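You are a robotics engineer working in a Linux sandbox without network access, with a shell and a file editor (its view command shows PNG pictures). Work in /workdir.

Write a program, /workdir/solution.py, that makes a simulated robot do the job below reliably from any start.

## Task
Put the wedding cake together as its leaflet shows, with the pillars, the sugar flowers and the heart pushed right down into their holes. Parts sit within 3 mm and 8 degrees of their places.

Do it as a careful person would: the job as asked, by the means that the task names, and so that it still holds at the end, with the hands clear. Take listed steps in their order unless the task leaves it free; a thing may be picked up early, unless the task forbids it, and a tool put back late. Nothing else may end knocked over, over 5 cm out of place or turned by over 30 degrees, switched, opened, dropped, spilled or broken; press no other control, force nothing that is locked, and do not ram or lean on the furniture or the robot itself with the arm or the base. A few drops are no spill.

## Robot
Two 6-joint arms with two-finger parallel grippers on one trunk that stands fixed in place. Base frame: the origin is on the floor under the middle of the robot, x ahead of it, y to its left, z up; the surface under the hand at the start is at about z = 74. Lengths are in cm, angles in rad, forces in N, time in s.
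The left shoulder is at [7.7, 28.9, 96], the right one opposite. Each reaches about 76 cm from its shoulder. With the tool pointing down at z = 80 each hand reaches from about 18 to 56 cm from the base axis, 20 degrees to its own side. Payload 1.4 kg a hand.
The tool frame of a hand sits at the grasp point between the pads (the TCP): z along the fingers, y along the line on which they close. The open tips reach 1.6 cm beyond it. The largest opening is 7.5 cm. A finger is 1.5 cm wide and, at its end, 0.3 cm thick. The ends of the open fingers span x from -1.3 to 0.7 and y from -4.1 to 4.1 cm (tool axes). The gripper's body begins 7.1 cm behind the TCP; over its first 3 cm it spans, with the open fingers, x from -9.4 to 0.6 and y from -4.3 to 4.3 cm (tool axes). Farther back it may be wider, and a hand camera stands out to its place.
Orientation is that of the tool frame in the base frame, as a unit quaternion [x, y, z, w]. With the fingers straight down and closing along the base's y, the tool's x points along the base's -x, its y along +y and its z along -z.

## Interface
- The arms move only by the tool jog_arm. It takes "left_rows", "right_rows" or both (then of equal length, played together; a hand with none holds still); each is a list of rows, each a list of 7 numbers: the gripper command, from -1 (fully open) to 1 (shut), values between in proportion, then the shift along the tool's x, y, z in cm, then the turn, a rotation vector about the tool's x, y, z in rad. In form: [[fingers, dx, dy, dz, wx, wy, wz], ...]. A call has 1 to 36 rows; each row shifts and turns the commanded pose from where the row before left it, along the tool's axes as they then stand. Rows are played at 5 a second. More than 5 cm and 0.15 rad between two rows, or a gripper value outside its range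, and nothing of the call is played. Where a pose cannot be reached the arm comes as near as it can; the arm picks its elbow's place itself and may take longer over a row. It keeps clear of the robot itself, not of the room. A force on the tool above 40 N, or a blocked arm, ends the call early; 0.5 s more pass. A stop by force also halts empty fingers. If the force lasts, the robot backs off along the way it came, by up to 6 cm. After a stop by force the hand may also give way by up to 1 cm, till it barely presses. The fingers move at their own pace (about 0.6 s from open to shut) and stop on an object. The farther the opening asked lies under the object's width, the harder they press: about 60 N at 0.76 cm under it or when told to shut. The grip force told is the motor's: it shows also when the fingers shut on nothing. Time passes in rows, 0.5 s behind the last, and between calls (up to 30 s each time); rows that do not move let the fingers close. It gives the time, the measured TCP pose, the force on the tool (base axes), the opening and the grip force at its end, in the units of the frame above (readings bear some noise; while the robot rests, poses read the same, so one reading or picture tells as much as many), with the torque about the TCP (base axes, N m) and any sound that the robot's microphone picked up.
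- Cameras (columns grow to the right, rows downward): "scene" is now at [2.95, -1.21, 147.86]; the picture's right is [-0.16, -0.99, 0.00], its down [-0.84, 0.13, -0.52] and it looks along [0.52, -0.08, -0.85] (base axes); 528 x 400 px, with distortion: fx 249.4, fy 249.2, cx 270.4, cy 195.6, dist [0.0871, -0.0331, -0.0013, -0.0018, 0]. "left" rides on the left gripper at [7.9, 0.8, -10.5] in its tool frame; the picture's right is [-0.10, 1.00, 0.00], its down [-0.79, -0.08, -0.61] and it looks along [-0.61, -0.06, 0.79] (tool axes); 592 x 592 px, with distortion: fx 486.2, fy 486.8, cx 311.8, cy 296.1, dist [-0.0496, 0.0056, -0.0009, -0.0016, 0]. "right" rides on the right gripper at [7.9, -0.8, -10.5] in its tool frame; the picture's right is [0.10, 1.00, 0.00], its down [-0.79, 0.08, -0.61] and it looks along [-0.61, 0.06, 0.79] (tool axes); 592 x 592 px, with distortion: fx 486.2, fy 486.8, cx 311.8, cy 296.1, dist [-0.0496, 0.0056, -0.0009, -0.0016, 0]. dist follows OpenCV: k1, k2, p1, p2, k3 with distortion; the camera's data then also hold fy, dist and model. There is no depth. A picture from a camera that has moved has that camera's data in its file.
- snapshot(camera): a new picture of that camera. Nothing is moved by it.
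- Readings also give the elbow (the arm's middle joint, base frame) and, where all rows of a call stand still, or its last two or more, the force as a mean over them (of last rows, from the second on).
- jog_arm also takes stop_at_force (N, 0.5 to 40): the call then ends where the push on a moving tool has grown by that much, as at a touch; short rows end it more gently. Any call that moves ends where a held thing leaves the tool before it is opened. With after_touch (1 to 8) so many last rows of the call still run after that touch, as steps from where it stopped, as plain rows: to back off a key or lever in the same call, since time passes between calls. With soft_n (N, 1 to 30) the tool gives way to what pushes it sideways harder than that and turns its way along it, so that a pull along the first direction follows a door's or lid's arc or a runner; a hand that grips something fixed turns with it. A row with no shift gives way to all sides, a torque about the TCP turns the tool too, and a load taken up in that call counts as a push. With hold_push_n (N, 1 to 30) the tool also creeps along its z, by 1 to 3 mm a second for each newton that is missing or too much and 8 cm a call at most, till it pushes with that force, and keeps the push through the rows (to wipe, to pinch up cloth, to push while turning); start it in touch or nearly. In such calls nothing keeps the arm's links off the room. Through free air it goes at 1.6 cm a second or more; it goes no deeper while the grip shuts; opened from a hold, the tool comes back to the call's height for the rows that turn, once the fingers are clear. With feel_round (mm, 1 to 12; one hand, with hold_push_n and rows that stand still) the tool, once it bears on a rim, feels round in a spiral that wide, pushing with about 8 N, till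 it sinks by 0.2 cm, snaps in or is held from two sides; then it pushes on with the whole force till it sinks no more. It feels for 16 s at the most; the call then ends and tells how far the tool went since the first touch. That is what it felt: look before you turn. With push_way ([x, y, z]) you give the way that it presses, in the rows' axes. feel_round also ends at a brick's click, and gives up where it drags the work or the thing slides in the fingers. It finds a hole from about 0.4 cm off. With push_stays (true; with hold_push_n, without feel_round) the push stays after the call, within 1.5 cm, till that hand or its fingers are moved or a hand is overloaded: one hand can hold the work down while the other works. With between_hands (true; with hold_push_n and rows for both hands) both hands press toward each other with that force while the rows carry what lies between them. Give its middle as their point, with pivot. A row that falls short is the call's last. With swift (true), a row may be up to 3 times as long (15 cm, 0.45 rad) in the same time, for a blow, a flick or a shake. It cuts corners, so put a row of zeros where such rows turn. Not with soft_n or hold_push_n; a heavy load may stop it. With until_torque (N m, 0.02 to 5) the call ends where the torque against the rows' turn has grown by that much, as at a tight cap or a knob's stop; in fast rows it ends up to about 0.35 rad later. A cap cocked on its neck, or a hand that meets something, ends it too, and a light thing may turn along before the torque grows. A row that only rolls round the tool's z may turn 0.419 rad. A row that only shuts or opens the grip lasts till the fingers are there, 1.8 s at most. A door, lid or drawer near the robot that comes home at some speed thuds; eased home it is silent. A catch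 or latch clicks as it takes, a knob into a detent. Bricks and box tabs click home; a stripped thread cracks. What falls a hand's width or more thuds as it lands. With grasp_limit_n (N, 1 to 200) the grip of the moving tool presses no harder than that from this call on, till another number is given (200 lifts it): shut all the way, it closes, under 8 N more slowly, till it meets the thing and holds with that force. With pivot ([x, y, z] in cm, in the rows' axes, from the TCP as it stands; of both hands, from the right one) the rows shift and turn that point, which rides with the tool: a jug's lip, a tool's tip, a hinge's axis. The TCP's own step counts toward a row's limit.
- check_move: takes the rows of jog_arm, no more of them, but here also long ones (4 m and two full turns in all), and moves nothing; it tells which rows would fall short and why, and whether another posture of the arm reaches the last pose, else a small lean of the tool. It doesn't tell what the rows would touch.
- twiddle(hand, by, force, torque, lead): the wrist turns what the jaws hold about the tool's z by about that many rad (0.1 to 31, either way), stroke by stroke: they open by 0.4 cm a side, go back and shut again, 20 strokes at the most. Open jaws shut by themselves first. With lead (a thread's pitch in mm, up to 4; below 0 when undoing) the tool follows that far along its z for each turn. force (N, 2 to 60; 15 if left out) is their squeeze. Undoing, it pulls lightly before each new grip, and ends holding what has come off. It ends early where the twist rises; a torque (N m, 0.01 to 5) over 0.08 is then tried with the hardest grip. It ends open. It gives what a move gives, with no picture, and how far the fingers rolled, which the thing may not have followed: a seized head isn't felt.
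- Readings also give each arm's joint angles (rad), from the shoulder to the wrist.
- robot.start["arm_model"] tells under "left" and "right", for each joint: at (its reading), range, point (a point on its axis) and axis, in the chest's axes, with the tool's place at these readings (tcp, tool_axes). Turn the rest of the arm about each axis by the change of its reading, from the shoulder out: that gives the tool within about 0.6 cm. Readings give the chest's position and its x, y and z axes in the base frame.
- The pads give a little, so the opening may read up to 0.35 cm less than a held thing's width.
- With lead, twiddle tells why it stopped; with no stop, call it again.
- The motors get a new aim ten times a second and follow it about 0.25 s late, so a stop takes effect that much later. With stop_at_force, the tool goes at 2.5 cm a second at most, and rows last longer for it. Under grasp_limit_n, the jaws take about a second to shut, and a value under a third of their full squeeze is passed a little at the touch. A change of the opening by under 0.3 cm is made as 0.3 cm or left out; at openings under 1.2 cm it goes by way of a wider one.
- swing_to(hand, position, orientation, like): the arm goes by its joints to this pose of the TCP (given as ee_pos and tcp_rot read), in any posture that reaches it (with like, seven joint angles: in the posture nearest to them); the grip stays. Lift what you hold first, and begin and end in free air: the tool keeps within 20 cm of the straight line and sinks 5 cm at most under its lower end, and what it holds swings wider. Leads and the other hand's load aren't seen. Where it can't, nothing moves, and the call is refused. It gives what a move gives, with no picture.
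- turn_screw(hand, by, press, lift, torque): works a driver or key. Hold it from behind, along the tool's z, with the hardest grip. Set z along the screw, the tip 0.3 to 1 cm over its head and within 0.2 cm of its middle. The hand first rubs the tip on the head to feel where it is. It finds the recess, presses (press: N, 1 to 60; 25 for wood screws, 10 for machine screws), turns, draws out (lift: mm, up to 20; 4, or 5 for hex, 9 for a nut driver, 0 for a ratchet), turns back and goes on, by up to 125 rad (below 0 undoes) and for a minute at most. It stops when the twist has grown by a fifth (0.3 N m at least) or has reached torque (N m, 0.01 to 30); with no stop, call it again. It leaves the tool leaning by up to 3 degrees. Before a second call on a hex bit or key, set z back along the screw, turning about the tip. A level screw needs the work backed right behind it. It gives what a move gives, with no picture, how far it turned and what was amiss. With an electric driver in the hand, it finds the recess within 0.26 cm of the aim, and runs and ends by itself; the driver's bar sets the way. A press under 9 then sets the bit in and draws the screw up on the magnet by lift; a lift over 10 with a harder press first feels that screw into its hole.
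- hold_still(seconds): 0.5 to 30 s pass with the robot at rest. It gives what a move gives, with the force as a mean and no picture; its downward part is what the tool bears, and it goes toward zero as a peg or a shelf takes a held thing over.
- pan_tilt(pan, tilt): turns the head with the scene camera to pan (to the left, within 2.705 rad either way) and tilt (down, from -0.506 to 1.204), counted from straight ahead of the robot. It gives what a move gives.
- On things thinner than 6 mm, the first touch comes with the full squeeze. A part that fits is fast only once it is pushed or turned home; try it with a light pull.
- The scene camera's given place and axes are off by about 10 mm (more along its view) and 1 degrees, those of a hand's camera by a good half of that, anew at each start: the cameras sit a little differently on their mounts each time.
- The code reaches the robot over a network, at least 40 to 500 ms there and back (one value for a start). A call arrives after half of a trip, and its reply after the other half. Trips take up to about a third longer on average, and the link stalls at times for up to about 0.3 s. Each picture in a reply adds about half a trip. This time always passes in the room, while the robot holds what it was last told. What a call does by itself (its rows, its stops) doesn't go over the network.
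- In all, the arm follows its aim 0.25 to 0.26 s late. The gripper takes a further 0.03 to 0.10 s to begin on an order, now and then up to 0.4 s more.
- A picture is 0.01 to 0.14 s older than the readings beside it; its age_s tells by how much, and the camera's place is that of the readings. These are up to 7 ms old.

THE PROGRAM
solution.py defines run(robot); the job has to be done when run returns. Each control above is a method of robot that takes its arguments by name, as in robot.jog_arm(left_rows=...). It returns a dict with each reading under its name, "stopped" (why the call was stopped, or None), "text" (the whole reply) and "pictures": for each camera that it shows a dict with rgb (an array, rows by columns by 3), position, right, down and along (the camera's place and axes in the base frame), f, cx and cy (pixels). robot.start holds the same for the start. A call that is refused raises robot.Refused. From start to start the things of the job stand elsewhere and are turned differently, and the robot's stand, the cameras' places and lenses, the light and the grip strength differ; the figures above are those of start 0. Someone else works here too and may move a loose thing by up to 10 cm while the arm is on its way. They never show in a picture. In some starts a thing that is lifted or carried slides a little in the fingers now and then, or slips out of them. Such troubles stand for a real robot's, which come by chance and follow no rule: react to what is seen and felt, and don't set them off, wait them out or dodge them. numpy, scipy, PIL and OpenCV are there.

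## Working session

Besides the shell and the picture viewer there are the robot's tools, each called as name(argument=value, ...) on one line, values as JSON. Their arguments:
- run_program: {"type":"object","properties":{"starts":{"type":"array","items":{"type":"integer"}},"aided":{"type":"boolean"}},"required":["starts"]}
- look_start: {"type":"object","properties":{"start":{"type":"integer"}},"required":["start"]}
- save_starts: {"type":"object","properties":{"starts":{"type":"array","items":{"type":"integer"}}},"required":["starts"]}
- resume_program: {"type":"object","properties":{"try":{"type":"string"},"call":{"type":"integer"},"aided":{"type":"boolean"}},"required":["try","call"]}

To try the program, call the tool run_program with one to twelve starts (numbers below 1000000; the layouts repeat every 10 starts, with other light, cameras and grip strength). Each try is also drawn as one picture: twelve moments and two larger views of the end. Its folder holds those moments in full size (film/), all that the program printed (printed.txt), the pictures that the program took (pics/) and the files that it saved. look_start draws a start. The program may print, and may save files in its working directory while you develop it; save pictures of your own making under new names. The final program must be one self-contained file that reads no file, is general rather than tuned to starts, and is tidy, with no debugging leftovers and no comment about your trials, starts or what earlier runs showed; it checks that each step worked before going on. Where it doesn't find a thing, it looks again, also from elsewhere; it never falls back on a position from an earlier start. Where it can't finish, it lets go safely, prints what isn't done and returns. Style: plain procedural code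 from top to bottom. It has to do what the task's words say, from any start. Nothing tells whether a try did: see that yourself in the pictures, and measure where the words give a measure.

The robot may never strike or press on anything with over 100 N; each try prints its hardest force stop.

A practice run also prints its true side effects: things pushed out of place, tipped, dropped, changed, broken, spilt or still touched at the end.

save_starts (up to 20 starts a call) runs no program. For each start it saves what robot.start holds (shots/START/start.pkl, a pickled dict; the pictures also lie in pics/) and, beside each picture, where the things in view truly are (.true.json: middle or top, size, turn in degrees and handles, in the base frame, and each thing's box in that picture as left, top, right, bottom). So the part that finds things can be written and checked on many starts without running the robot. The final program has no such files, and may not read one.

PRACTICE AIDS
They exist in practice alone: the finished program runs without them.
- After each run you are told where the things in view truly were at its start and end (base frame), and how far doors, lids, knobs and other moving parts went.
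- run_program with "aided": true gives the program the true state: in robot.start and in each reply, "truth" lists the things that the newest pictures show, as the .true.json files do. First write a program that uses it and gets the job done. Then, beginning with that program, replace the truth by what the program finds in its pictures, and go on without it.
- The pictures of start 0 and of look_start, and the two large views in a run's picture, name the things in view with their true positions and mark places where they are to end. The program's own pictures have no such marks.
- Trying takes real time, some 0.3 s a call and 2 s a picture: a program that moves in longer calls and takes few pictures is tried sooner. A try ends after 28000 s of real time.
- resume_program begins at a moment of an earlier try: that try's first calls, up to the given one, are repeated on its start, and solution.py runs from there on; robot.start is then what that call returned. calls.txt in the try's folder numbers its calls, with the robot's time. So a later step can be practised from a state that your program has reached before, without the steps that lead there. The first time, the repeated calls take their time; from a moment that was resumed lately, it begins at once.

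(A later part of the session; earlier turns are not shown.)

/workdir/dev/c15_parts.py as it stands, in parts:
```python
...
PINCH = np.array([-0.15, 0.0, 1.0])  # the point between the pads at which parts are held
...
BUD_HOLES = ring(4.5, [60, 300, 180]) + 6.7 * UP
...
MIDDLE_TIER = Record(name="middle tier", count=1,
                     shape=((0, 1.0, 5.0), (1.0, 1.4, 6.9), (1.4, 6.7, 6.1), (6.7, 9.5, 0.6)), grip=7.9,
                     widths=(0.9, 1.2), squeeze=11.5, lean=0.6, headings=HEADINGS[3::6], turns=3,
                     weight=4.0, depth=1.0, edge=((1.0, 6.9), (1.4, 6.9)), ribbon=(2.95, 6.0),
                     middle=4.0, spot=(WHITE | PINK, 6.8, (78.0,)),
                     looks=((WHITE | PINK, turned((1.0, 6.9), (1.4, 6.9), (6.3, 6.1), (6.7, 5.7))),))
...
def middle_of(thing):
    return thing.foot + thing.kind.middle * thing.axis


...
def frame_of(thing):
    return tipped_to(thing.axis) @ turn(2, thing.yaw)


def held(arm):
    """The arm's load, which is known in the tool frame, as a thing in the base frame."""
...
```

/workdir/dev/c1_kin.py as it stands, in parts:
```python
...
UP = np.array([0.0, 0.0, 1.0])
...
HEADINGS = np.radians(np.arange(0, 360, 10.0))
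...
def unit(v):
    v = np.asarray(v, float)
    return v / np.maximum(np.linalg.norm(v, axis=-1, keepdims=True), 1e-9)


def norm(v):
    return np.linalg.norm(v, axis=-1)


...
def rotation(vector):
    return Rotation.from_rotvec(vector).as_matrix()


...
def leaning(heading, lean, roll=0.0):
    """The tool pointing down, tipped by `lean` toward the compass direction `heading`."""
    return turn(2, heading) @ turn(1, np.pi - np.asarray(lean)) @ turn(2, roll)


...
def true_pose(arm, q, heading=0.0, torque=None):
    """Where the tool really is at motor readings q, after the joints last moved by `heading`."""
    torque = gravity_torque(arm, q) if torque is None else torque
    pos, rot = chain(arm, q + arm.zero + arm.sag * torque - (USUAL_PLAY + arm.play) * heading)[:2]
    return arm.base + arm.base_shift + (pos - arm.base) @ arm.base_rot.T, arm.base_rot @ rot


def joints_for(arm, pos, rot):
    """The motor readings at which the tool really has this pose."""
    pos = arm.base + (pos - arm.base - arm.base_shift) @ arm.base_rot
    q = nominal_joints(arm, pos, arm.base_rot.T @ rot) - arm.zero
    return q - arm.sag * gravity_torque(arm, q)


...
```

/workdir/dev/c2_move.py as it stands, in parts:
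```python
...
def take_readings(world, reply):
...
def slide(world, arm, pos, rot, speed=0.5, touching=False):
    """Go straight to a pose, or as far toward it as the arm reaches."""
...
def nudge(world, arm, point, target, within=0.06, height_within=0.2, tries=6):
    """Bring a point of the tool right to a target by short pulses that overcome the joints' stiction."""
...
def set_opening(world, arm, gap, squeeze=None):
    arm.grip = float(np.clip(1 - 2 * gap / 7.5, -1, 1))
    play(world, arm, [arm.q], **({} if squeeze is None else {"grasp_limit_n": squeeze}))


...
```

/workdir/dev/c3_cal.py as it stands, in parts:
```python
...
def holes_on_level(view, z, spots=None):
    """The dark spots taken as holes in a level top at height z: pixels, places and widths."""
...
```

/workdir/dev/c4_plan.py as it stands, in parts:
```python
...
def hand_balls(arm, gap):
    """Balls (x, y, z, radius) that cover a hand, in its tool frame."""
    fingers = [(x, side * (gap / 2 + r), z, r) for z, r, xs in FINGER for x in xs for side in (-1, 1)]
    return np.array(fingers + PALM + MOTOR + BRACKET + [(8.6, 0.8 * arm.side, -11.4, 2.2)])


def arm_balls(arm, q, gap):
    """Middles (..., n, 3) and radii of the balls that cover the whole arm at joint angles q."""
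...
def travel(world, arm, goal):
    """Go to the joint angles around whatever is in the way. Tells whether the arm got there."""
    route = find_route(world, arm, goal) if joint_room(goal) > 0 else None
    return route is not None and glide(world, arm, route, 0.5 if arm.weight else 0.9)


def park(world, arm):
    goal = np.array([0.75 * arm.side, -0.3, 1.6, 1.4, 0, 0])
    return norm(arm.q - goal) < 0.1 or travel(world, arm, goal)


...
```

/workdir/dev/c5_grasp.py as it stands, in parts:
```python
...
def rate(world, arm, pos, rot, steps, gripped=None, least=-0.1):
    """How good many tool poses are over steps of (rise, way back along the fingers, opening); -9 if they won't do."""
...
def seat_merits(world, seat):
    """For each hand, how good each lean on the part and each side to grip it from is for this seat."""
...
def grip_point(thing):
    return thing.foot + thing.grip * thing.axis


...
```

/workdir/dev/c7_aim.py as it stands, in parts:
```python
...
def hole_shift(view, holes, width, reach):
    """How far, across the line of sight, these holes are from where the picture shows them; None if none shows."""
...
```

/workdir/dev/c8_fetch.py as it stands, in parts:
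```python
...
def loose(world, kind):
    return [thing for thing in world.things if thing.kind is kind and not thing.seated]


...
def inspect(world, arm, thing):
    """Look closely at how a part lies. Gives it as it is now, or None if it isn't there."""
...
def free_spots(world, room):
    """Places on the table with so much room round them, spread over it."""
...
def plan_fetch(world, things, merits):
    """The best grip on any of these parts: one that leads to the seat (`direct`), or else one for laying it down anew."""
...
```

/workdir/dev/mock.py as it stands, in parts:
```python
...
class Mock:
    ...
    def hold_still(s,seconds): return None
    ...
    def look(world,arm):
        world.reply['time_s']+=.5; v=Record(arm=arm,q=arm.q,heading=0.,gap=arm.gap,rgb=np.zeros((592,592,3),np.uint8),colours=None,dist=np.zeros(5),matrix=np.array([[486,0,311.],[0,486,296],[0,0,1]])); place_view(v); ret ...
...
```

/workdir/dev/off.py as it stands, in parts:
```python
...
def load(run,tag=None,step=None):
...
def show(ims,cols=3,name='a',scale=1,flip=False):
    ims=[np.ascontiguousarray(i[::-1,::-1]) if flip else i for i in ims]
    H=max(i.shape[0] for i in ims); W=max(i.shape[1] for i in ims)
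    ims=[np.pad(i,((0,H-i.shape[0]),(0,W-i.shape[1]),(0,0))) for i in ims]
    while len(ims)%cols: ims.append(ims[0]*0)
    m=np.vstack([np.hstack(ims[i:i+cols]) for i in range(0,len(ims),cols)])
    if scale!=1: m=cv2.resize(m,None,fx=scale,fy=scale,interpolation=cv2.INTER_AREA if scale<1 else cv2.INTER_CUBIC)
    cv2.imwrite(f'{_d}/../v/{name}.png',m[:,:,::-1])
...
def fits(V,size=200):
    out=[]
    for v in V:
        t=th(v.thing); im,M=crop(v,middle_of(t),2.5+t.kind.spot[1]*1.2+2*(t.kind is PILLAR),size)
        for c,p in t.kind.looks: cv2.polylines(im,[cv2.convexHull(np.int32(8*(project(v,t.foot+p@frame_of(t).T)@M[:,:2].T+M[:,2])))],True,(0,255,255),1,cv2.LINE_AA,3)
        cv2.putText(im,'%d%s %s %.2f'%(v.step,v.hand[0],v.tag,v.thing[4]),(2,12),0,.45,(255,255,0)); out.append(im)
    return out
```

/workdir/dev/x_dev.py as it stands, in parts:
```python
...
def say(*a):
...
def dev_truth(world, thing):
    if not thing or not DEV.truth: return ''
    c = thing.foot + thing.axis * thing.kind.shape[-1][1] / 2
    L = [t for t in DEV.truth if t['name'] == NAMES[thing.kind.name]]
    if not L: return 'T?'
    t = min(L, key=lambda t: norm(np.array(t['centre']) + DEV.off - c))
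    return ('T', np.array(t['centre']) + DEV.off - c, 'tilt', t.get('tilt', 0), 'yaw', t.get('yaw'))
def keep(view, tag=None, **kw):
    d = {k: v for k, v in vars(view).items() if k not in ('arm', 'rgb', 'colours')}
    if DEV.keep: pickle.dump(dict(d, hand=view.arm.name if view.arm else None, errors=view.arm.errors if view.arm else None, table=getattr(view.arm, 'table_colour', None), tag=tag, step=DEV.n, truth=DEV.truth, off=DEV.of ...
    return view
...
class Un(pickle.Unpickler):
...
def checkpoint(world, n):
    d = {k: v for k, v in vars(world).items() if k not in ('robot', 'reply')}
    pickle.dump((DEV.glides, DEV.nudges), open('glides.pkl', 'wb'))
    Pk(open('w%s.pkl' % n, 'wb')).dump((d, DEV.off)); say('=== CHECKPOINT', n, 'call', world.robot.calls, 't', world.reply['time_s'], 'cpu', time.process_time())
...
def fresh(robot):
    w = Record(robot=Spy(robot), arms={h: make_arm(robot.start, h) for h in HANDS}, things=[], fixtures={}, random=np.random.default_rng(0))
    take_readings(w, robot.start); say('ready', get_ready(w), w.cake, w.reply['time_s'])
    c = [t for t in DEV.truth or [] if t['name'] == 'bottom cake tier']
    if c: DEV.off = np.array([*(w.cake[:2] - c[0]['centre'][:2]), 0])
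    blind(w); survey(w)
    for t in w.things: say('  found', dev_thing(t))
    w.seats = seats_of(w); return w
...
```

View /workdir/v/a.png

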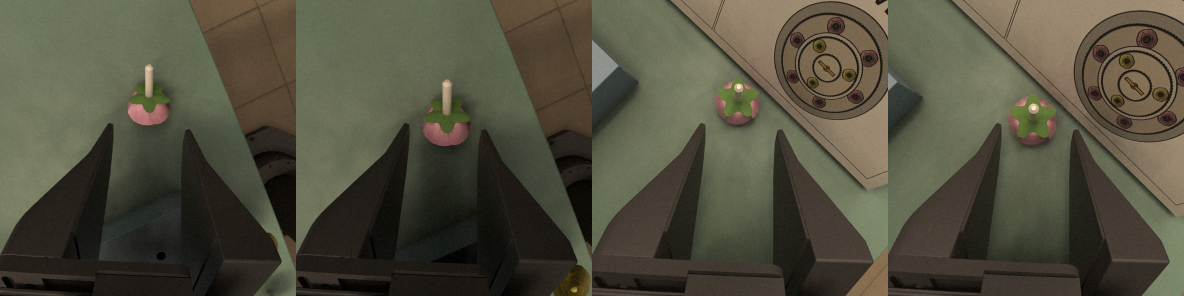

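```bash
cd /workdir && dev/o <<'E'
G,N=pickle.load(open('/workdir/runs/045_start42/glides.pkl','rb'))
d,off=Un(open('/workdir/runs/045_start42/w12.pkl','rb')).load(); a=d['arms']['right']
np.set_printoptions(precision=3)
for n in [n for n in N if n[-1]==11][:9]:
    p,r=true_pose(a,n[1]); print(n[1],'pinch',p+r@PINCH,'want',n[2],'got',n[3])
print(a.trail,a.droop,a.stiction)
for g in G:
    p,r=true_pose(a,g[3])
    if g[0]=='right' and norm(p-[29,-50,76])<3: print(g[1],g[2],'goal',p+r@PINCH,'move',g[4],'short',g[6])
E
```

```text
[-0.302  0.608  1.926  0.693  0.477 -1.356] pinch [ 29.419 -49.546  75.971] want [ 0.     0.05   0.    -0.042  0.044  0.   ] got [ 0.008  0.006 -0.007  0.007  0.023  0.   ]
[-0.294  0.614  1.919  0.7    0.5   -1.356] pinch [ 29.501 -49.675  76.17 ] want [ 0.     0.053  0.    -0.04   0.034  0.   ] got [ 0.01   0.007 -0.011  0.015  0.026  0.002]
[-0.284  0.621  1.908  0.716  0.526 -1.353] pinch [ 29.62  -49.789  76.472] want [ 0.     0.06   0.    -0.041  0.029  0.   ] got [ 0.01   0.006 -0.008  0.012  0.031  0.002]
[-0.274  0.627  1.9    0.728  0.557 -1.351] pinch [ 29.721 -49.928  76.826] want [ 0.     0.06   0.    -0.044  0.021  0.   ] got [ 0.01   0.006 -0.005  0.008  0.029  0.001]
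[-0.315  0.522  2.089  0.523  0.453 -1.641] pinch [ 28.907 -49.525  75.681] want [ 0.     0.036  0.    -0.037  0.03   0.   ] got [ 0.004  0.001 -0.     0.001  0.007  0.   ]
[-0.311  0.523  2.088  0.523  0.461 -1.641] pinch [ 28.945 -49.526  75.753] want [ 0.     0.038  0.    -0.038  0.027  0.   ] got [ 0.003  0.002 -0.005  0.006  0.008 -0.001]
[-0.309  0.525  2.083  0.53   0.469 -1.642] pinch [ 29.    -49.586  75.856] want [ 0.     0.041  0.    -0.036  0.024  0.   ] got [ 0.004  0.001 -0.002  0.005  0.011  0.001]
[-0.304  0.525  2.081  0.535  0.479 -1.64 ] pinch [ 29.015 -49.619  75.99 ] want [ 0.     0.045  0.    -0.039  0.022  0.   ] got [ 0.004  0.004 -0.004  0.006  0.01  -0.   ]
[-0.352  0.518  2.088  0.503  0.382 -1.609] pinch [ 28.895 -49.522  75.029] want [ 0.     0.     0.    -0.014  0.     0.   ] got [-0.002 -0.001  0.001 -0.026 -0.    -0.003]
[0.009 0.023 0.013 0.017 0.015 0.012] [ 0.006 -0.002  0.009  0.002  0.001  0.005] [0.006 0.046 0.012 0.031 0.029 0.012]
0.25 5.0 goal [ 29.549 -49.25   76.821] move [-0.037  0.053  0.029 -0.109  0.013 -0.039] short [-0.004 -0.001 -0.002  0.003  0.003  0.003]
0.25 4.0 goal [ 29.178 -50.089  75.055] move [-0.034  0.052  0.011 -0.078  0.007 -0.03 ] short [-0.017  0.034  0.001 -0.04   0.009 -0.001]
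0.25 5.0 goal [ 29.143 -49.105  76.883] move [-0.044  0.082  0.013 -0.119  0.001 -0.058] short [-0.002  0.003 -0.005  0.005  0.    -0.003]
0.25 4.0 goal [ 28.843 -49.919  75.085] move [-0.033  0.067  0.006 -0.085  0.001 -0.038] short [-0.011  0.025  0.001 -0.035  0.006 -0.   ]
0.25 5.0 goal [ 29.356 -49.035  76.983] move [-0.025  0.088  0.008 -0.1   -0.002 -0.028] short [-0.001 -0.004 -0.004  0.007 -0.003  0.001]
0.25 4.0 goal [ 29.186 -49.624  75.143] move [-0.023  0.063  0.004 -0.077 -0.003 -0.022] short [-0.    -0.001 -0.007  0.002 -0.001  0.   ]
0.25 4.0 goal [ 29.15  -49.612  77.017] move [ 0.001 -0.073 -0.008  0.081 -0.     0.001] short [ 0.002 -0.005  0.008 -0.005  0.001  0.002]
```

```bash
cd /workdir && dev/o <<'E'
G,N=pickle.load(open('/workdir/runs/045_start42/glides.pkl','rb'))
d,off=Un(open('/workdir/runs/045_start42/w12.pkl','rb')).load(); a=d['arms']['right']
n=[n for n in N if n[-1]==11][:4]
q0,q1=n[0][1],n[3][1]+n[3][3]
M0,R=arm_balls(a,q0,4.1); M1,_=arm_balls(a,q1,4.1); mv=norm(M1-M0); H=hand_balls(a,4.1)
for k in np.argsort(mv)[:8]: print(k,H[k] if k<len(H) else 'link',M0[k],M1[k]-M0[k])
print('lowest',[(H[k],M0[k,2]-R[k]) for k in np.argsort(M0[:len(H),2]-R[:len(H)])[:3]])
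print([(t.kind.name,middle_of(t)) for t in d['things'] if not t.seated])
print(M0[len(H):])
E
```

```text
43 [-7.8  4.3 -8.7  1.9] [ 31.19 -37.62  81.06] [ 0.11 -0.   -0.11]
42 [-7.8  1.5 -8.7  1.9] [ 33.63 -38.99  81.04] [ 0.17  0.11 -0.14]
47 [-5.3  4.3 -8.7  1.9] [ 30.11 -39.56  82.21] [0.28 0.07 0.14]
70 link [ 12.22 -31.97 102.49] [ 0.23  0.19 -0.12]
41 [-7.8 -1.5 -8.7  1.9] [ 36.25 -40.45  81.02] [ 0.23  0.23 -0.18]
35 [-5.    3.15 -6.5   1.1 ] [ 30.48 -41.24  80.39] [ 0.25 -0.08  0.28]
46 [-5.3  1.5 -8.7  1.9] [ 32.56 -40.93  82.2 ] [0.34 0.18 0.1 ]
34 [-5.   -3.15 -6.5   1.1 ] [ 35.98 -44.31  80.35] [0.38 0.18 0.2 ]
lowest [(array([-0.3 , -2.35,  1.3 ,  0.3 ]), np.float64(75.3205507036396)), (array([-0.3 ,  2.35,  1.3 ,  0.3 ]), np.float64(75.35046968010478)), (array([ 0.25, -2.35,  1.3 ,  0.3 ]), np.float64(75.57506802963178))]
[('middle tier', array([53.64, 17.88, 77.96])), ('top tier', array([38.27, 45.12, 76.6 ])), ('heart', array([ 43.97, -35.16,  79.77])), ('rosebud', array([ 26.52, -30.14,  77.22])), ('rosebud', array([ 26.42, -37.76,  77.22])), ('rosebud', array([ 49.38, -30.96,  77.2 ])), ('rose', array([ 50.69, -49.3 ,  75.07]))]
[[ 35.62 -39.43  93.29]
 [ 35.24 -39.31  89.61]
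 [ 25.01 -36.05 113.53]
 [ 27.75 -36.93 109.39]
 [ 30.5  -37.8  105.25]
 [ 33.25 -38.68 101.11]
 [ 35.99 -39.55  96.97]
 [ 12.22 -31.97 102.49]
 [ 15.8  -33.11 107.91]
 [ 19.39 -34.26 113.33]
 [ 22.26 -35.17 117.67]]
```

```bash
cd /workdir && dev/o <<'E'
for r in ('045_start41','045_start46','045_start49','045_start48'):
    last=None
    for v in load(r,None,[13,14]):
        t=[t for t in v.truth or [] if t['name']=='middle cake tier']
        if t:
            s=(v.tag,tuple(t[0]['size']))
            if last is None: print(t[0])
            if s[1]!=(last or (0,0))[1]: print(r[-2:],s,round(v.gap,2))
            last=s
V=load('045_start41','sits',14)[:4]+load('045_start46','sits',13)[:2]+load('045_start48','sits',13)[:2]
show(fits(V,270),4)
E
grep -h "axis \[" runs/045_start48/log.txt | grep -v sight | head -3
```

```text
{'name': 'middle cake tier', 'centre': [47.9, 28.4, 78.7], 'size': [13.8, 13.8, 9.5], 'yaw': -82.0, 'tilt': 0, 'foot_top_z': [74.0, 83.5]}
41 ('inspect', (13.8, 13.8, 9.5)) 7.47
{'name': 'middle cake tier', 'centre': [63.0, 28.4, 78.7], 'size': [13.8, 13.8, 9.5], 'yaw': -179.0, 'tilt': 0, 'foot_top_z': [74.0, 83.5]}
46 ('inspect', (13.8, 13.8, 9.5)) 7.46
{'name': 'middle cake tier', 'centre': [48.5, 21.1, 78.7], 'size': [13.8, 13.8, 9.5], 'yaw': 86.0, 'tilt': 0, 'foot_top_z': [74.0, 83.5]}
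49 ('inspect', (13.8, 13.8, 9.5)) 7.48
{'name': 'middle cake tier', 'centre': [60.3, 20.8, 78.7], 'size': [13.8, 13.8, 9.5], 'yaw': 1.0, 'tilt': 0, 'foot_top_z': [74.0, 83.5]}
48 ('inspect', (13.8, 13.8, 9.5)) 7.5
  axis [.01 -.02 1.00] -0.01
  axis [.17 .13 .98] -0.55
  axis [.39 -.09 .92] -0.55
```

View /workdir/v/a.png

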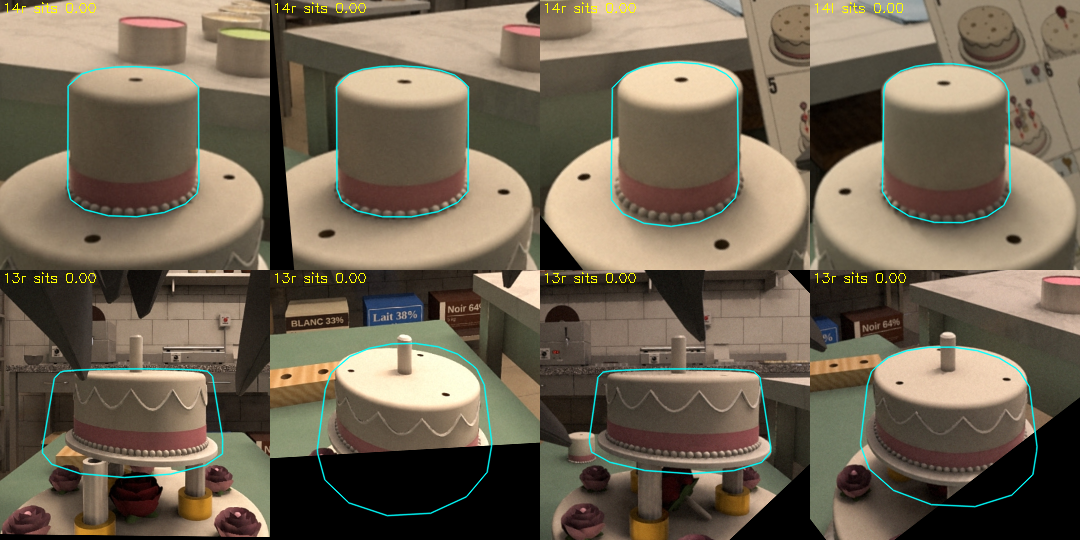

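```bash
cd /workdir && cat > dev/e36.py <<'E'
def run(robot):
    w = fresh(robot); seat = w.seats[13]; thing = loose(w, MIDDLE_TIER)[0]; merits = seat_merits(w, seat)
    arm = plan_fetch(w, [thing], merits).arm; thing = inspect(w, arm, thing); plan = plan_fetch(w, [thing], merits); rot = plan.rot; arm = plan.arm
    checkpoint(w, 13)
    gf = lambda: (arm.gap, w.reply[arm.name + '_grip_force'])
    def see():
        v = keep(look(w, arm), 'dent'); t = held(arm) if arm.load else thing; fr = frame_of(t)
        local = Record(**dict(vars(v), pos=(v.pos - t.foot) @ fr, rot=fr.T @ v.rot))
        _, P, W = holes_on_level(local, 6.7); P = P[(norm(P[:, :2]) < 5.5) & (np.abs(np.log(W / .6)) < .6)]
        return [float(norm(a - b)) for a, b in combinations(P, 2)], dev_truth(w, t)[1:4]
    def wait(t): take_readings(w, w.robot.hold_still(seconds=t)); return gf()
    arm.grip = 1 - 2.6 / 3.75; travel(w, arm, joints_for(arm, grip_point(thing) - rot @ PINCH - 4.5 * rot[:, 2], rot))
    for limits in ((4,), (5,), (6,), (5, 7), (5, 9)):
        slide(w, arm, grip_point(thing) - rot @ PINCH - 2 * rot[:, 2], rot, .25)
        v = look(w, arm); s = hole_shift(v, thing.foot + BUD_HOLES @ frame_of(thing).T, .6, 1.2)
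        if s is not None: r = unit(grip_point(thing) - v.pos); thing.foot = thing.foot - (s - r * s[2] / r[2])
        slide(w, arm, grip_point(thing) - rot @ PINCH, rot, .25); miss = nudge(w, arm, PINCH, grip_point(thing), .1, .15, 3)
        say('LIM', limits, 'shift', s, 'miss', miss, see()); r = []
        for l in limits: set_opening(w, arm, 0, l); r += [gf(), wait(1.5)]
        frame = rot.T @ frame_of(thing); pinch = (grip_point(thing) - arm.pos) @ arm.rot * [1, 0, 1]
        arm.load = Record(kind=MIDDLE_TIER, foot=pinch - thing.grip * frame[:, 2], frame=frame, widths=thing.widths); p0, r0 = arm.pos, arm.rot
        say('  shut', r, see()); arm.weight = 4.; slide(w, arm, p0 + 1.5 * UP, r0, .25); a = see(); say('  lift', gf(), arm.pos[2] - p0[2], a)
        if isinstance(a[1], tuple) and a[1][0][2] > -.7 and arm.gap > .5:
            for k in range(3):
                slide(w, arm, p0 + [-4, 0, 5], rotation(.17 * np.cross(UP, r0[:, 1])) @ r0, .5); wait(8); slide(w, arm, p0 + [0, 0, 3], r0, .5)
            say('  held', gf(), see())
        slide(w, arm, p0 + .1 * UP, r0, .2); thing.foot[:2] = held(arm).foot[:2]; arm.load, arm.weight = None, 0.; set_opening(w, arm, 2.6); wait(2); say('  open', see())
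    slide(w, arm, arm.pos - 5 * rot[:, 2], rot, .3); park(w, arm)
    arm = w.arms['right']; arm.grip = 0.
    if abs(w.cake[1] + 5) < 1.5:
        for lean, roll in ((0, 0), (.5, 0), (.7, 0), (.85, 0), (1., 0), (1., .3), (1., -.3), (1.3, 0)):
            R = leaning(HEADINGS, lean, roll); best = None
            for spot in free_spots(w, 3.):
                low = min((np.array([x, y, z]) @ R[0][2]) for x, z in ((-9.4, -7.1), (-.5, 1.6)) for y in (-4.3, 4.3) for y in [y if x < -1 else y / 2.3])
                P = np.tile(spot + (2.5 - low) * UP, (36, 1)); sc = rate(w, arm, P, R, ((0, 0, 3.75), (-1.2, 0, 3.75)))
                if best is None or sc.max() > best[0]: best = sc.max(), P[0], R[sc.argmax()]
            if best[0] < 0 or not travel(w, arm, joints_for(arm, best[1], best[2])): say('none', lean); continue
            out = []
            for d in (1, 2, 3, 4):
                slide(w, arm, best[1] - d * UP, best[2], .15, True)
                c = [float((arm.pos + arm.rot @ p)[2] - 74) for p in ([-.5, 1.9, 1.6], [-.5, -1.9, 1.6], [-9.4, 4.3, -7.1], [-9.4, -4.3, -7.1])]
                out.append((min(c[:2]), min(c[2:]), float(arm.force[2])))
            say('PALM', lean, roll, best[1][:2], out); slide(w, arm, best[1] + UP, best[2], .3)
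E
./mk dev/e36.py
```

```text
(no output)
```

run_program(starts=[42,46,48,49], aided=true)

```text
start 42: the program ran to its end; ended at 410 s after 240 calls; force stops 2, the hardest at 40 N; side effects: none; picture: runs/046_start42/film.png
truly, at the start (base frame, cm): bottom cake tier middle [45.5, -5.0, 78.1], turned -90.0 degrees; middle cake tier middle [54.3, 17.5, 78.7], turned -75.0 degrees; top cake tier middle [39.0, 44.4, 76.6], turned -39.0 degrees; cake pillar middle [44.7, 33.6, 80.7], turned -94.0 degrees; pillar collar middle [28.5, 3.5, 74.8], turned -63.0 degrees; cake pillar middle [50.7, 33.1, 80.7], turned -94.0 degrees; pillar collar middle [27.7, -13.3, 74.8], turned -153.0 degrees; pillar collar middle [37.6, 23.7, 74.8], turned -106.0 degrees; sugar rose middle [28.5, -42.4, 76.2], turned -42.0 degrees; sugar rose middle [51.3, -49.3, 76.2], turned 26.0 degrees; sugar rose middle [29.4, -50.6, 76.1], turned -25.0 degrees; sugar rose middle [26.7, -19.2, 76.2], turned -113.0 degrees; sugar rose middle [43.6, -55.1, 75.3], turned -152.0 degrees; sugar rose middle [43.8, -49.7, 76.2], turned 21.0 degrees; sugar rosebud middle [27.0, -37.7, 76.0], turned 91.0 degrees; sugar rosebud middle [27.1, -30.2, 76.0], turned -90.0 degrees
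truly, at the end (base frame, cm): bottom cake tier middle [44.9, -5.4, 78.1], turned -90.0 degrees; middle cake tier middle [61.5, 12.2, 78.7], turned -77.0 degrees; top cake tier middle [39.0, 44.4, 76.6], turned -39.0 degrees; cake pillar middle [44.7, 33.6, 80.7], turned -94.0 degrees; cake pillar middle [50.7, 33.1, 80.7], turned -94.0 degrees; pillar collar middle [37.6, 23.7, 74.8], turned -106.0 degrees; pillar holder middle [50.7, 33.1, 75.7], turned -94.0 degrees

start 46: the program ran to its end; ended at 522 s after 256 calls; force stops 0; side effects: cake mid broken; picture: runs/046_start46/film.png
truly, at the start (base frame, cm): bottom cake tier middle [49.3, 6.1, 78.1], turned -90.0 degrees; middle cake tier middle [63.0, 28.4, 78.7], turned -179.0 degrees; top cake tier middle [49.8, 24.4, 76.6], turned 62.0 degrees; cake pillar middle [36.1, 37.4, 80.7], turned -88.0 degrees; pillar collar middle [31.5, 29.7, 74.8], turned -158.0 degrees; cake pillar middle [42.1, 37.7, 80.7], turned -88.0 degrees; pillar collar middle [37.5, 24.1, 74.8], turned 128.0 degrees; cake pillar middle [48.1, 37.9, 80.7], turned -88.0 degrees; pillar collar middle [30.2, 13.3, 74.8], turned -157.0 degrees; sugar rose middle [32.3, 6.9, 76.2], turned 127.0 degrees; sugar rose middle [48.2, -36.0, 75.3], turned -177.0 degrees; sugar rose middle [27.6, -26.1, 76.2], turned 63.0 degrees; sugar rose middle [45.5, -10.3, 76.2], turned -50.0 degrees; sugar rose middle [28.0, -14.4, 76.2], turned -105.0 degrees; sugar rose middle [49.7, -29.3, 75.0], turned -101.0 degrees; sugar rosebud middle [31.4, -0.1, 76.1], turned 132.0 degrees
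truly, at the end (base frame, cm): middle cake tier middle [63.5, 28.7, 78.7], turned -178.0 degrees; sugar rose middle [48.2, -36.0, 75.3], turned -177.0 degrees; sugar rosebud middle [41.5, -41.6, 76.0], turned -66.0 degrees; sugar rosebud middle [46.9, -42.4, 76.0], turned -18.0 degrees

start 48: the program ran to its end; ended at 373 s after 215 calls; force stops 0; side effects: none; picture: runs/046_start48/film.png
truly, at the start (base frame, cm): bottom cake tier middle [45.5, 0.0, 78.1], turned -90.0 degrees; middle cake tier middle [60.3, 20.8, 78.7], turned 1.0 degrees; top cake tier middle [36.4, 37.5, 76.6], turned -75.0 degrees; pillar collar middle [29.3, 13.7, 74.8], turned -113.0 degrees; pillar collar middle [38.2, 27.0, 74.8], turned 25.0 degrees; pillar collar middle [28.3, 29.6, 74.8], turned -126.0 degrees; sugar rose middle [39.1, -19.7, 77.0], turned 34.0 degrees; sugar rose middle [50.6, -19.4, 76.2], turned 98.0 degrees; sugar rose middle [26.8, -36.4, 76.2], turned 91.0 degrees; sugar rose middle [32.6, -46.6, 76.2], turned -152.0 degrees; sugar rose middle [39.4, -44.8, 76.2], turned 169.0 degrees; sugar rose middle [28.3, -31.0, 76.2], turned -180.0 degrees; sugar rosebud middle [49.8, -35.4, 76.0], turned -69.0 degrees; sugar rosebud middle [29.9, -13.5, 76.0], turned 121.0 degrees; sugar rosebud middle [45.0, -43.2, 76.0], turned 175.0 degrees; large sugar rose middle [30.6, 5.2, 75.8], turned -60.0 degrees
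truly, at the end (base frame, cm): bottom cake tier middle [45.5, 0.0, 78.1], turned -90.0 degrees; middle cake tier middle [61.2, 20.1, 78.7], turned 9.0 degrees; sugar rose middle [32.6, -46.6, 76.2], turned -152.0 degrees; sugar rose middle [39.4, -44.8, 76.2], turned 169.0 degrees; sugar rosebud middle [45.0, -43.2, 76.0], turned 175.0 degrees; flower holder middle [39.0, -27.5, 75.6], turned -90.0 degrees

start 49: the program ran to its end; ended at 542 s after 268 calls; force stops 0; side effects: cake mid broken; picture: runs/046_start49/film.png
truly, at the start (base frame, cm): bottom cake tier middle [45.5, 0.0, 78.1], turned -90.0 degrees; middle cake tier middle [48.5, 21.1, 78.7], turned 86.0 degrees; top cake tier middle [46.5, 46.3, 76.6], turned -103.0 degrees; cake pillar middle [40.9, 37.2, 80.7], turned -96.0 degrees; pillar collar middle [28.3, 43.3, 74.8], turned 23.0 degrees; cake pillar middle [46.8, 36.6, 80.7], turned -96.0 degrees; pillar collar middle [29.3, 17.8, 74.8], turned -54.0 degrees; cake pillar middle [52.8, 36.0, 80.7], turned -96.0 degrees; pillar collar middle [35.6, 16.6, 74.8], turned -68.0 degrees; sugar rose middle [27.6, -10.5, 76.2], turned -29.0 degrees; sugar rose middle [25.3, -28.1, 76.2], turned -44.0 degrees; sugar rose middle [50.9, -31.7, 75.3], turned 120.0 degrees; sugar rose middle [43.0, -15.3, 76.2], turned -2.0 degrees; sugar rose middle [32.1, -44.8, 76.2], turned 162.0 degrees; sugar rose middle [50.2, -23.6, 76.2], turned 1.0 degrees; sugar rosebud middle [27.7, -1.8, 76.1], turned 39.0 degrees
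truly, at the end (base frame, cm): middle cake tier middle [47.3, 21.5, 78.7], turned 90.0 degrees; cake pillar middle [52.8, 36.0, 80.7], turned -96.0 degrees; sugar rosebud middle [45.2, -41.0, 75.1], turned 20.0 degrees; large sugar rose middle [40.1, -49.6, 76.6], turned 117.0 degrees; flower holder middle [39.0, -27.5, 75.6], turned -90.0 degrees; pillar holder middle [46.8, 36.6, 75.7], turned -96.0 degrees
```

```bash
cd /workdir; for s in 42 46 48 49; do echo == $s; sed -n '/CHECKPOINT 13/,$p' runs/046_start$s/log.txt | sed 's/shift.*miss//' | cut -c1-130; done
```

```text
== 42
=== CHECKPOINT 13 call 134 t 241.60 cpu 27.54
LIM (4)  [.01 .07 -.08] (() ([8.45 -5.85 -.03] tilt 0))
  shut ((1.63 0.10) (0.00 30.40)) (() ([8.49 -5.76 -.03] tilt 0))
  lift (0.00 30.00) 3.48 ((4.81) ([6.71 -5.29 -3.56] tilt 0))
  open (() ([6.71 -5.32 -.03] tilt 0))
LIM (5)  [.02 .03 -.05] (() ([8.17 -5.56 -.03] tilt 0))
  shut ((1.59 0.00) (0.00 31.90)) (() ([8.18 -5.54 -.03] tilt 0))
  lift (0.00 32.00) 3.32 ((4.88) ([6.50 -5.11 -3.41] tilt 0))
  open (() ([6.40 -5.06 -.03] tilt 0))
LIM (6)  [.07 -.03 .11] (() ([8.15 -5.38 -.03] tilt 0))
  shut ((1.59 0.00) (0.00 32.50)) (() ([8.16 -5.37 -.03] tilt 0))
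  lift (0.00 31.90) 3.30 ((4.85) ([6.32 -4.85 -3.39] tilt 0))
  open (() ([6.45 -4.91 -.03] tilt 0))
LIM (5 7)  [.05 -.02 .22] (() ([8.60 -5.35 -.03] tilt 0))
  shut ((1.59 0.00) (0.00 31.80) (0.00 32.60) (0.00 32.50)) (() ([8.62 -5.36 -.03] tilt 0))
  lift (0.00 32.70) 3.16 ((4.86) ([6.97 -4.92 -3.24] tilt 0))
  open (() ([6.73 -4.88 -.03] tilt 0))
LIM (5 9)  [.10 .02 .17] (() ([8.70 -5.19 -.03] tilt 0))
  shut ((1.00 0.00) (0.00 31.90) (0.00 32.50) (0.00 32.10)) (() ([8.75 -5.06 -.03] tilt 0))
  lift (0.00 32.20) 3.28 ((4.88) ([7.03 -4.54 -3.37] tilt 0))
  open (() ([7.04 -4.53 -.03] tilt 0))
!! jog_arm 361.60 stopped in row 6 (right hand): the force on the tool passed its limit at 40 N (the reading ['stopped in row 6 (r
!! jog_arm 364.30 stopped in row 7 (right hand): the force on the tool passed its limit at 40 N (the reading ['stopped in row 7 (r
PALM 0 0 [33.02 -16.66] ((2.13 10.83 4.40) (2.01 10.71 4.60) (2.16 10.72 1.60) (2.11 10.54 3.60))
PALM 0.50 0 [31.82 15.74] ((1.51 13.39 -0.10) (0.72 12.60 1.10) (0.66 12.55 6.10) (0.60 12.48 9.60))
PALM 0.70 0 [31.82 15.74] ((1.36 13.73 -0.60) (0.95 13.33 3.90) (0.88 13.26 9.50) (0.78 13.16 15.30))
PALM 0.85 0 [30.62 26.54] ((1.46 13.89 -0.30) (1.22 13.64 2.30) (1.16 13.56 4.60) (1.12 13.50 6.60))
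none 1.00
none 1.00
none 1.00
none 1.30
== 46
=== CHECKPOINT 13 call 134 t 241.50 cpu 23.77
LIM (4)  [.01 -.04 -.01] ((8.00) ([-.09 -.31 -.03] tilt 0))
  shut ((1.16 8.40) (1.06 2.70)) (() ([-.10 -.43 .07] tilt 0))
  lift (1.06 3.40) 1.33 (() ([-.17 -.42 -1.26] tilt 1))
  open (() ([-.55 -.49 -.03] tilt 0))
LIM (5)  [.06 -.02 .01] ((7.97) ([.00 -.51 -.03] tilt 0))
  shut ((1.16 13.00) (0.99 4.50)) ((6.99) ([.02 -.44 .07] tilt 0))
  lift (0.99 4.90) 0.72 ((6.63) ([-.13 -.47 -.64] tilt 0))
!! jog_arm 290.50 stopped in row 8 (left hand): the held thing left the tool; the commanded pose is now the  ['stopped in row 8 (l
  held (0.00 42.90) (() ([-1.79 -.68 -4.94] tilt 0))
  open ((8.00) ([-2.04 -.66 -.03] tilt 0))
LIM (6)  [.11 -.00 .31] ((7.97) ([-.16 -.19 -.03] tilt 0))
  shut ((1.16 8.50) (0.89 18.80)) ((6.50) ([-.14 -.38 .07] tilt 1))
  lift (0.82 6.20) 0.85 ((6.07) ([-.31 -.53 -.37] tilt 1))
  held (0.82 6.30) ((6.19) ([-.19 -.26 -.32] tilt 1))
  open ((7.22) ([-.30 -.42 -.03] tilt 0))
LIM (5 7)  [.04 -.05 .10] ((7.25) ([.38 -.58 -.03] tilt 0))
  shut ((0.99 17.70) (0.63 32.00) (0.59 6.00) (0.66 8.40)) ((5.59) ([.41 -.54 .07] tilt 1))
  lift (0.66 7.90) 1.05 ((5.57) ([.29 -.50 -.18] tilt 1))
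  held (0.66 8.40) ((5.58) ([.32 -.22 -.21] tilt 1))
  open ((6.36) ([.35 -.32 -.03] tilt 0))
LIM (5 9)  [-.03 .06 -.08] ((6.35 8.02 6.31) ([.90 -.39 -.03] tilt 0))
  shut ((0.79 17.40) (0.59 7.20) (0.63 7.10) (0.63 6.70)) ((5.45) ([.89 -.37 .07] tilt 1))
  lift (0.63 7.30) 0.88 ((5.47) ([.77 -.49 -.11] tilt 1))
  held (0.63 7.20) ((5.47) ([.83 -.34 -.10] tilt 1))
  open ((6.14) ([.65 -.37 -.03] tilt 0))
== 48
=== CHECKPOINT 13 call 134 t 246.80 cpu 24.77
LIM (4)  [-.03 -.06 .18] ((7.91) ([.20 -.67 -.04] tilt 0))
  shut ((1.19 10.70) (1.03 3.20)) ((7.05) ([.27 -.61 .06] tilt 1))
  lift (1.03 4.30) 1.27 ((6.34) ([.24 -.62 -.92] tilt 1))
  open ((7.82) ([.05 -.41 -.04] tilt 0))
LIM (5)  [-.01 .06 -.13] ((7.86) ([.49 -1.43 -.04] tilt 0))
  shut ((1.01 13.00) (0.00 44.00)) ((7.89) ([.90 -1.64 -.04] tilt 0))
  lift (0.00 44.60) 4.37 (() ([-.92 -1.54 -4.46] tilt 0))
  open ((7.90) ([-.71 -1.56 -.04] tilt 0))
LIM (6)  [.02 -.08 .13] ((7.76) ([.11 -1.99 -.04] tilt 0))
  shut ((0.42 0.10) (0.00 31.40)) ((7.81) ([.28 -1.95 -.04] tilt 0))
  lift (0.00 31.10) 3.96 (() ([-1.12 -1.80 -4.04] tilt 0))
  open (() ([-1.24 -2.07 -.04] tilt 0))
LIM (5 7)  [.30 -.16 .39] ((7.79) ([-.66 -2.50 -.04] tilt 0))
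  shut ((1.61 0.00) (0.00 33.40) (0.00 33.80) (0.00 33.30)) ((7.85) ([-.48 -2.41 -.04] tilt 0))
  lift (0.00 34.30) 3.60 (() ([-1.93 -2.22 -3.69] tilt 0))
  open (() ([-1.77 -2.09 -.04] tilt 0))
LIM (5 9)  [.09 .04 .11] ((7.79) ([-1.02 -2.85 -.04] tilt 0))
  shut ((0.59 0.00) (0.00 10.80) (0.00 10.70) (0.00 11.10)) ((7.73) ([-.59 -2.63 -.05] tilt 0))
  lift (0.00 11.40) 3.22 (() ([-1.63 -2.44 -3.30] tilt 0))
  open (() ([-1.42 -2.44 -.04] tilt 0))
== 49
=== CHECKPOINT 13 call 134 t 230.70 cpu 26.15
LIM (4)  [.04 .07 .13] ((7.76) ([-.21 .15 -.01] tilt 0))
  shut ((1.16 20.20) (0.80 22.50)) ((5.91) ([-.28 .15 .09] tilt 0))
  lift (0.76 19.90) 1.19 ((5.76) ([-.26 .21 .01] tilt 1))
  held (0.76 20.20) ((5.63) ([-.33 .07 -.04] tilt 1))
  open ((7.08) ([-.36 -.02 -.01] tilt 0))
LIM (5)  [-.04 -.03 -.09] ((7.12) ([-.28 -.15 -.01] tilt 0))
  shut ((1.04 5.20) (0.80 23.20)) ((5.75) ([-.42 .05 .09] tilt 0))
  lift (0.76 20.20) 1.39 ((5.71) ([-.35 .16 .11] tilt 0))
  held (0.76 20.00) ((5.69) ([-.42 -.01 .05] tilt 0))
  open ((7.02) ([-.35 .07 -.01] tilt 0))
LIM (6)  [-.09 -.01 -.15] ((7.02) ([-.38 -.23 -.01] tilt 0))
  shut ((1.00 19.20) (0.68 30.40)) ((5.27) ([-.53 -.05 .09] tilt 0))
  lift (0.64 28.00) 1.58 ((5.07) ([-.49 .07 .01] tilt 0))
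  held (0.64 27.40) ((5.04) ([-.55 -.04 .06] tilt 0))
  open ((6.26 7.80 6.55) ([-.60 -.11 -.01] tilt 0))
LIM (5 7)  [-.04 .04 -.03] ((6.26) ([-.29 -.36 -.01] tilt 0))
  shut ((0.88 8.20) (0.80 4.50) (0.60 36.40) (0.64 8.60)) ((5.07) ([-.44 -.13 .09] tilt 1))
  lift (0.64 8.70) 1.63 ((5.06) ([-.42 -.05 .06] tilt 1))
  held (0.64 9.10) ((5.05) ([-.47 -.06 .09] tilt 1))
  open ((5.90 7.74 6.29) ([-.39 .07 -.01] tilt 0))
LIM (5 9)  [-.07 .05 .01] ((5.90 7.78 6.32) ([-.40 .36 -.01] tilt 0))
  shut ((1.16 0.80) (0.72 41.00) (0.64 12.50) (0.64 13.10)) ((4.89) ([-.31 .02 .09] tilt 0))
  lift (0.64 12.80) 1.47 ((4.89) ([-.36 .11 .02] tilt 1))
  held (0.64 12.30) ((4.92) ([-.39 -.01 .04] tilt 1))
  open ((5.86 7.74 6.26) ([-.40 .02 -.01] tilt 0))
```

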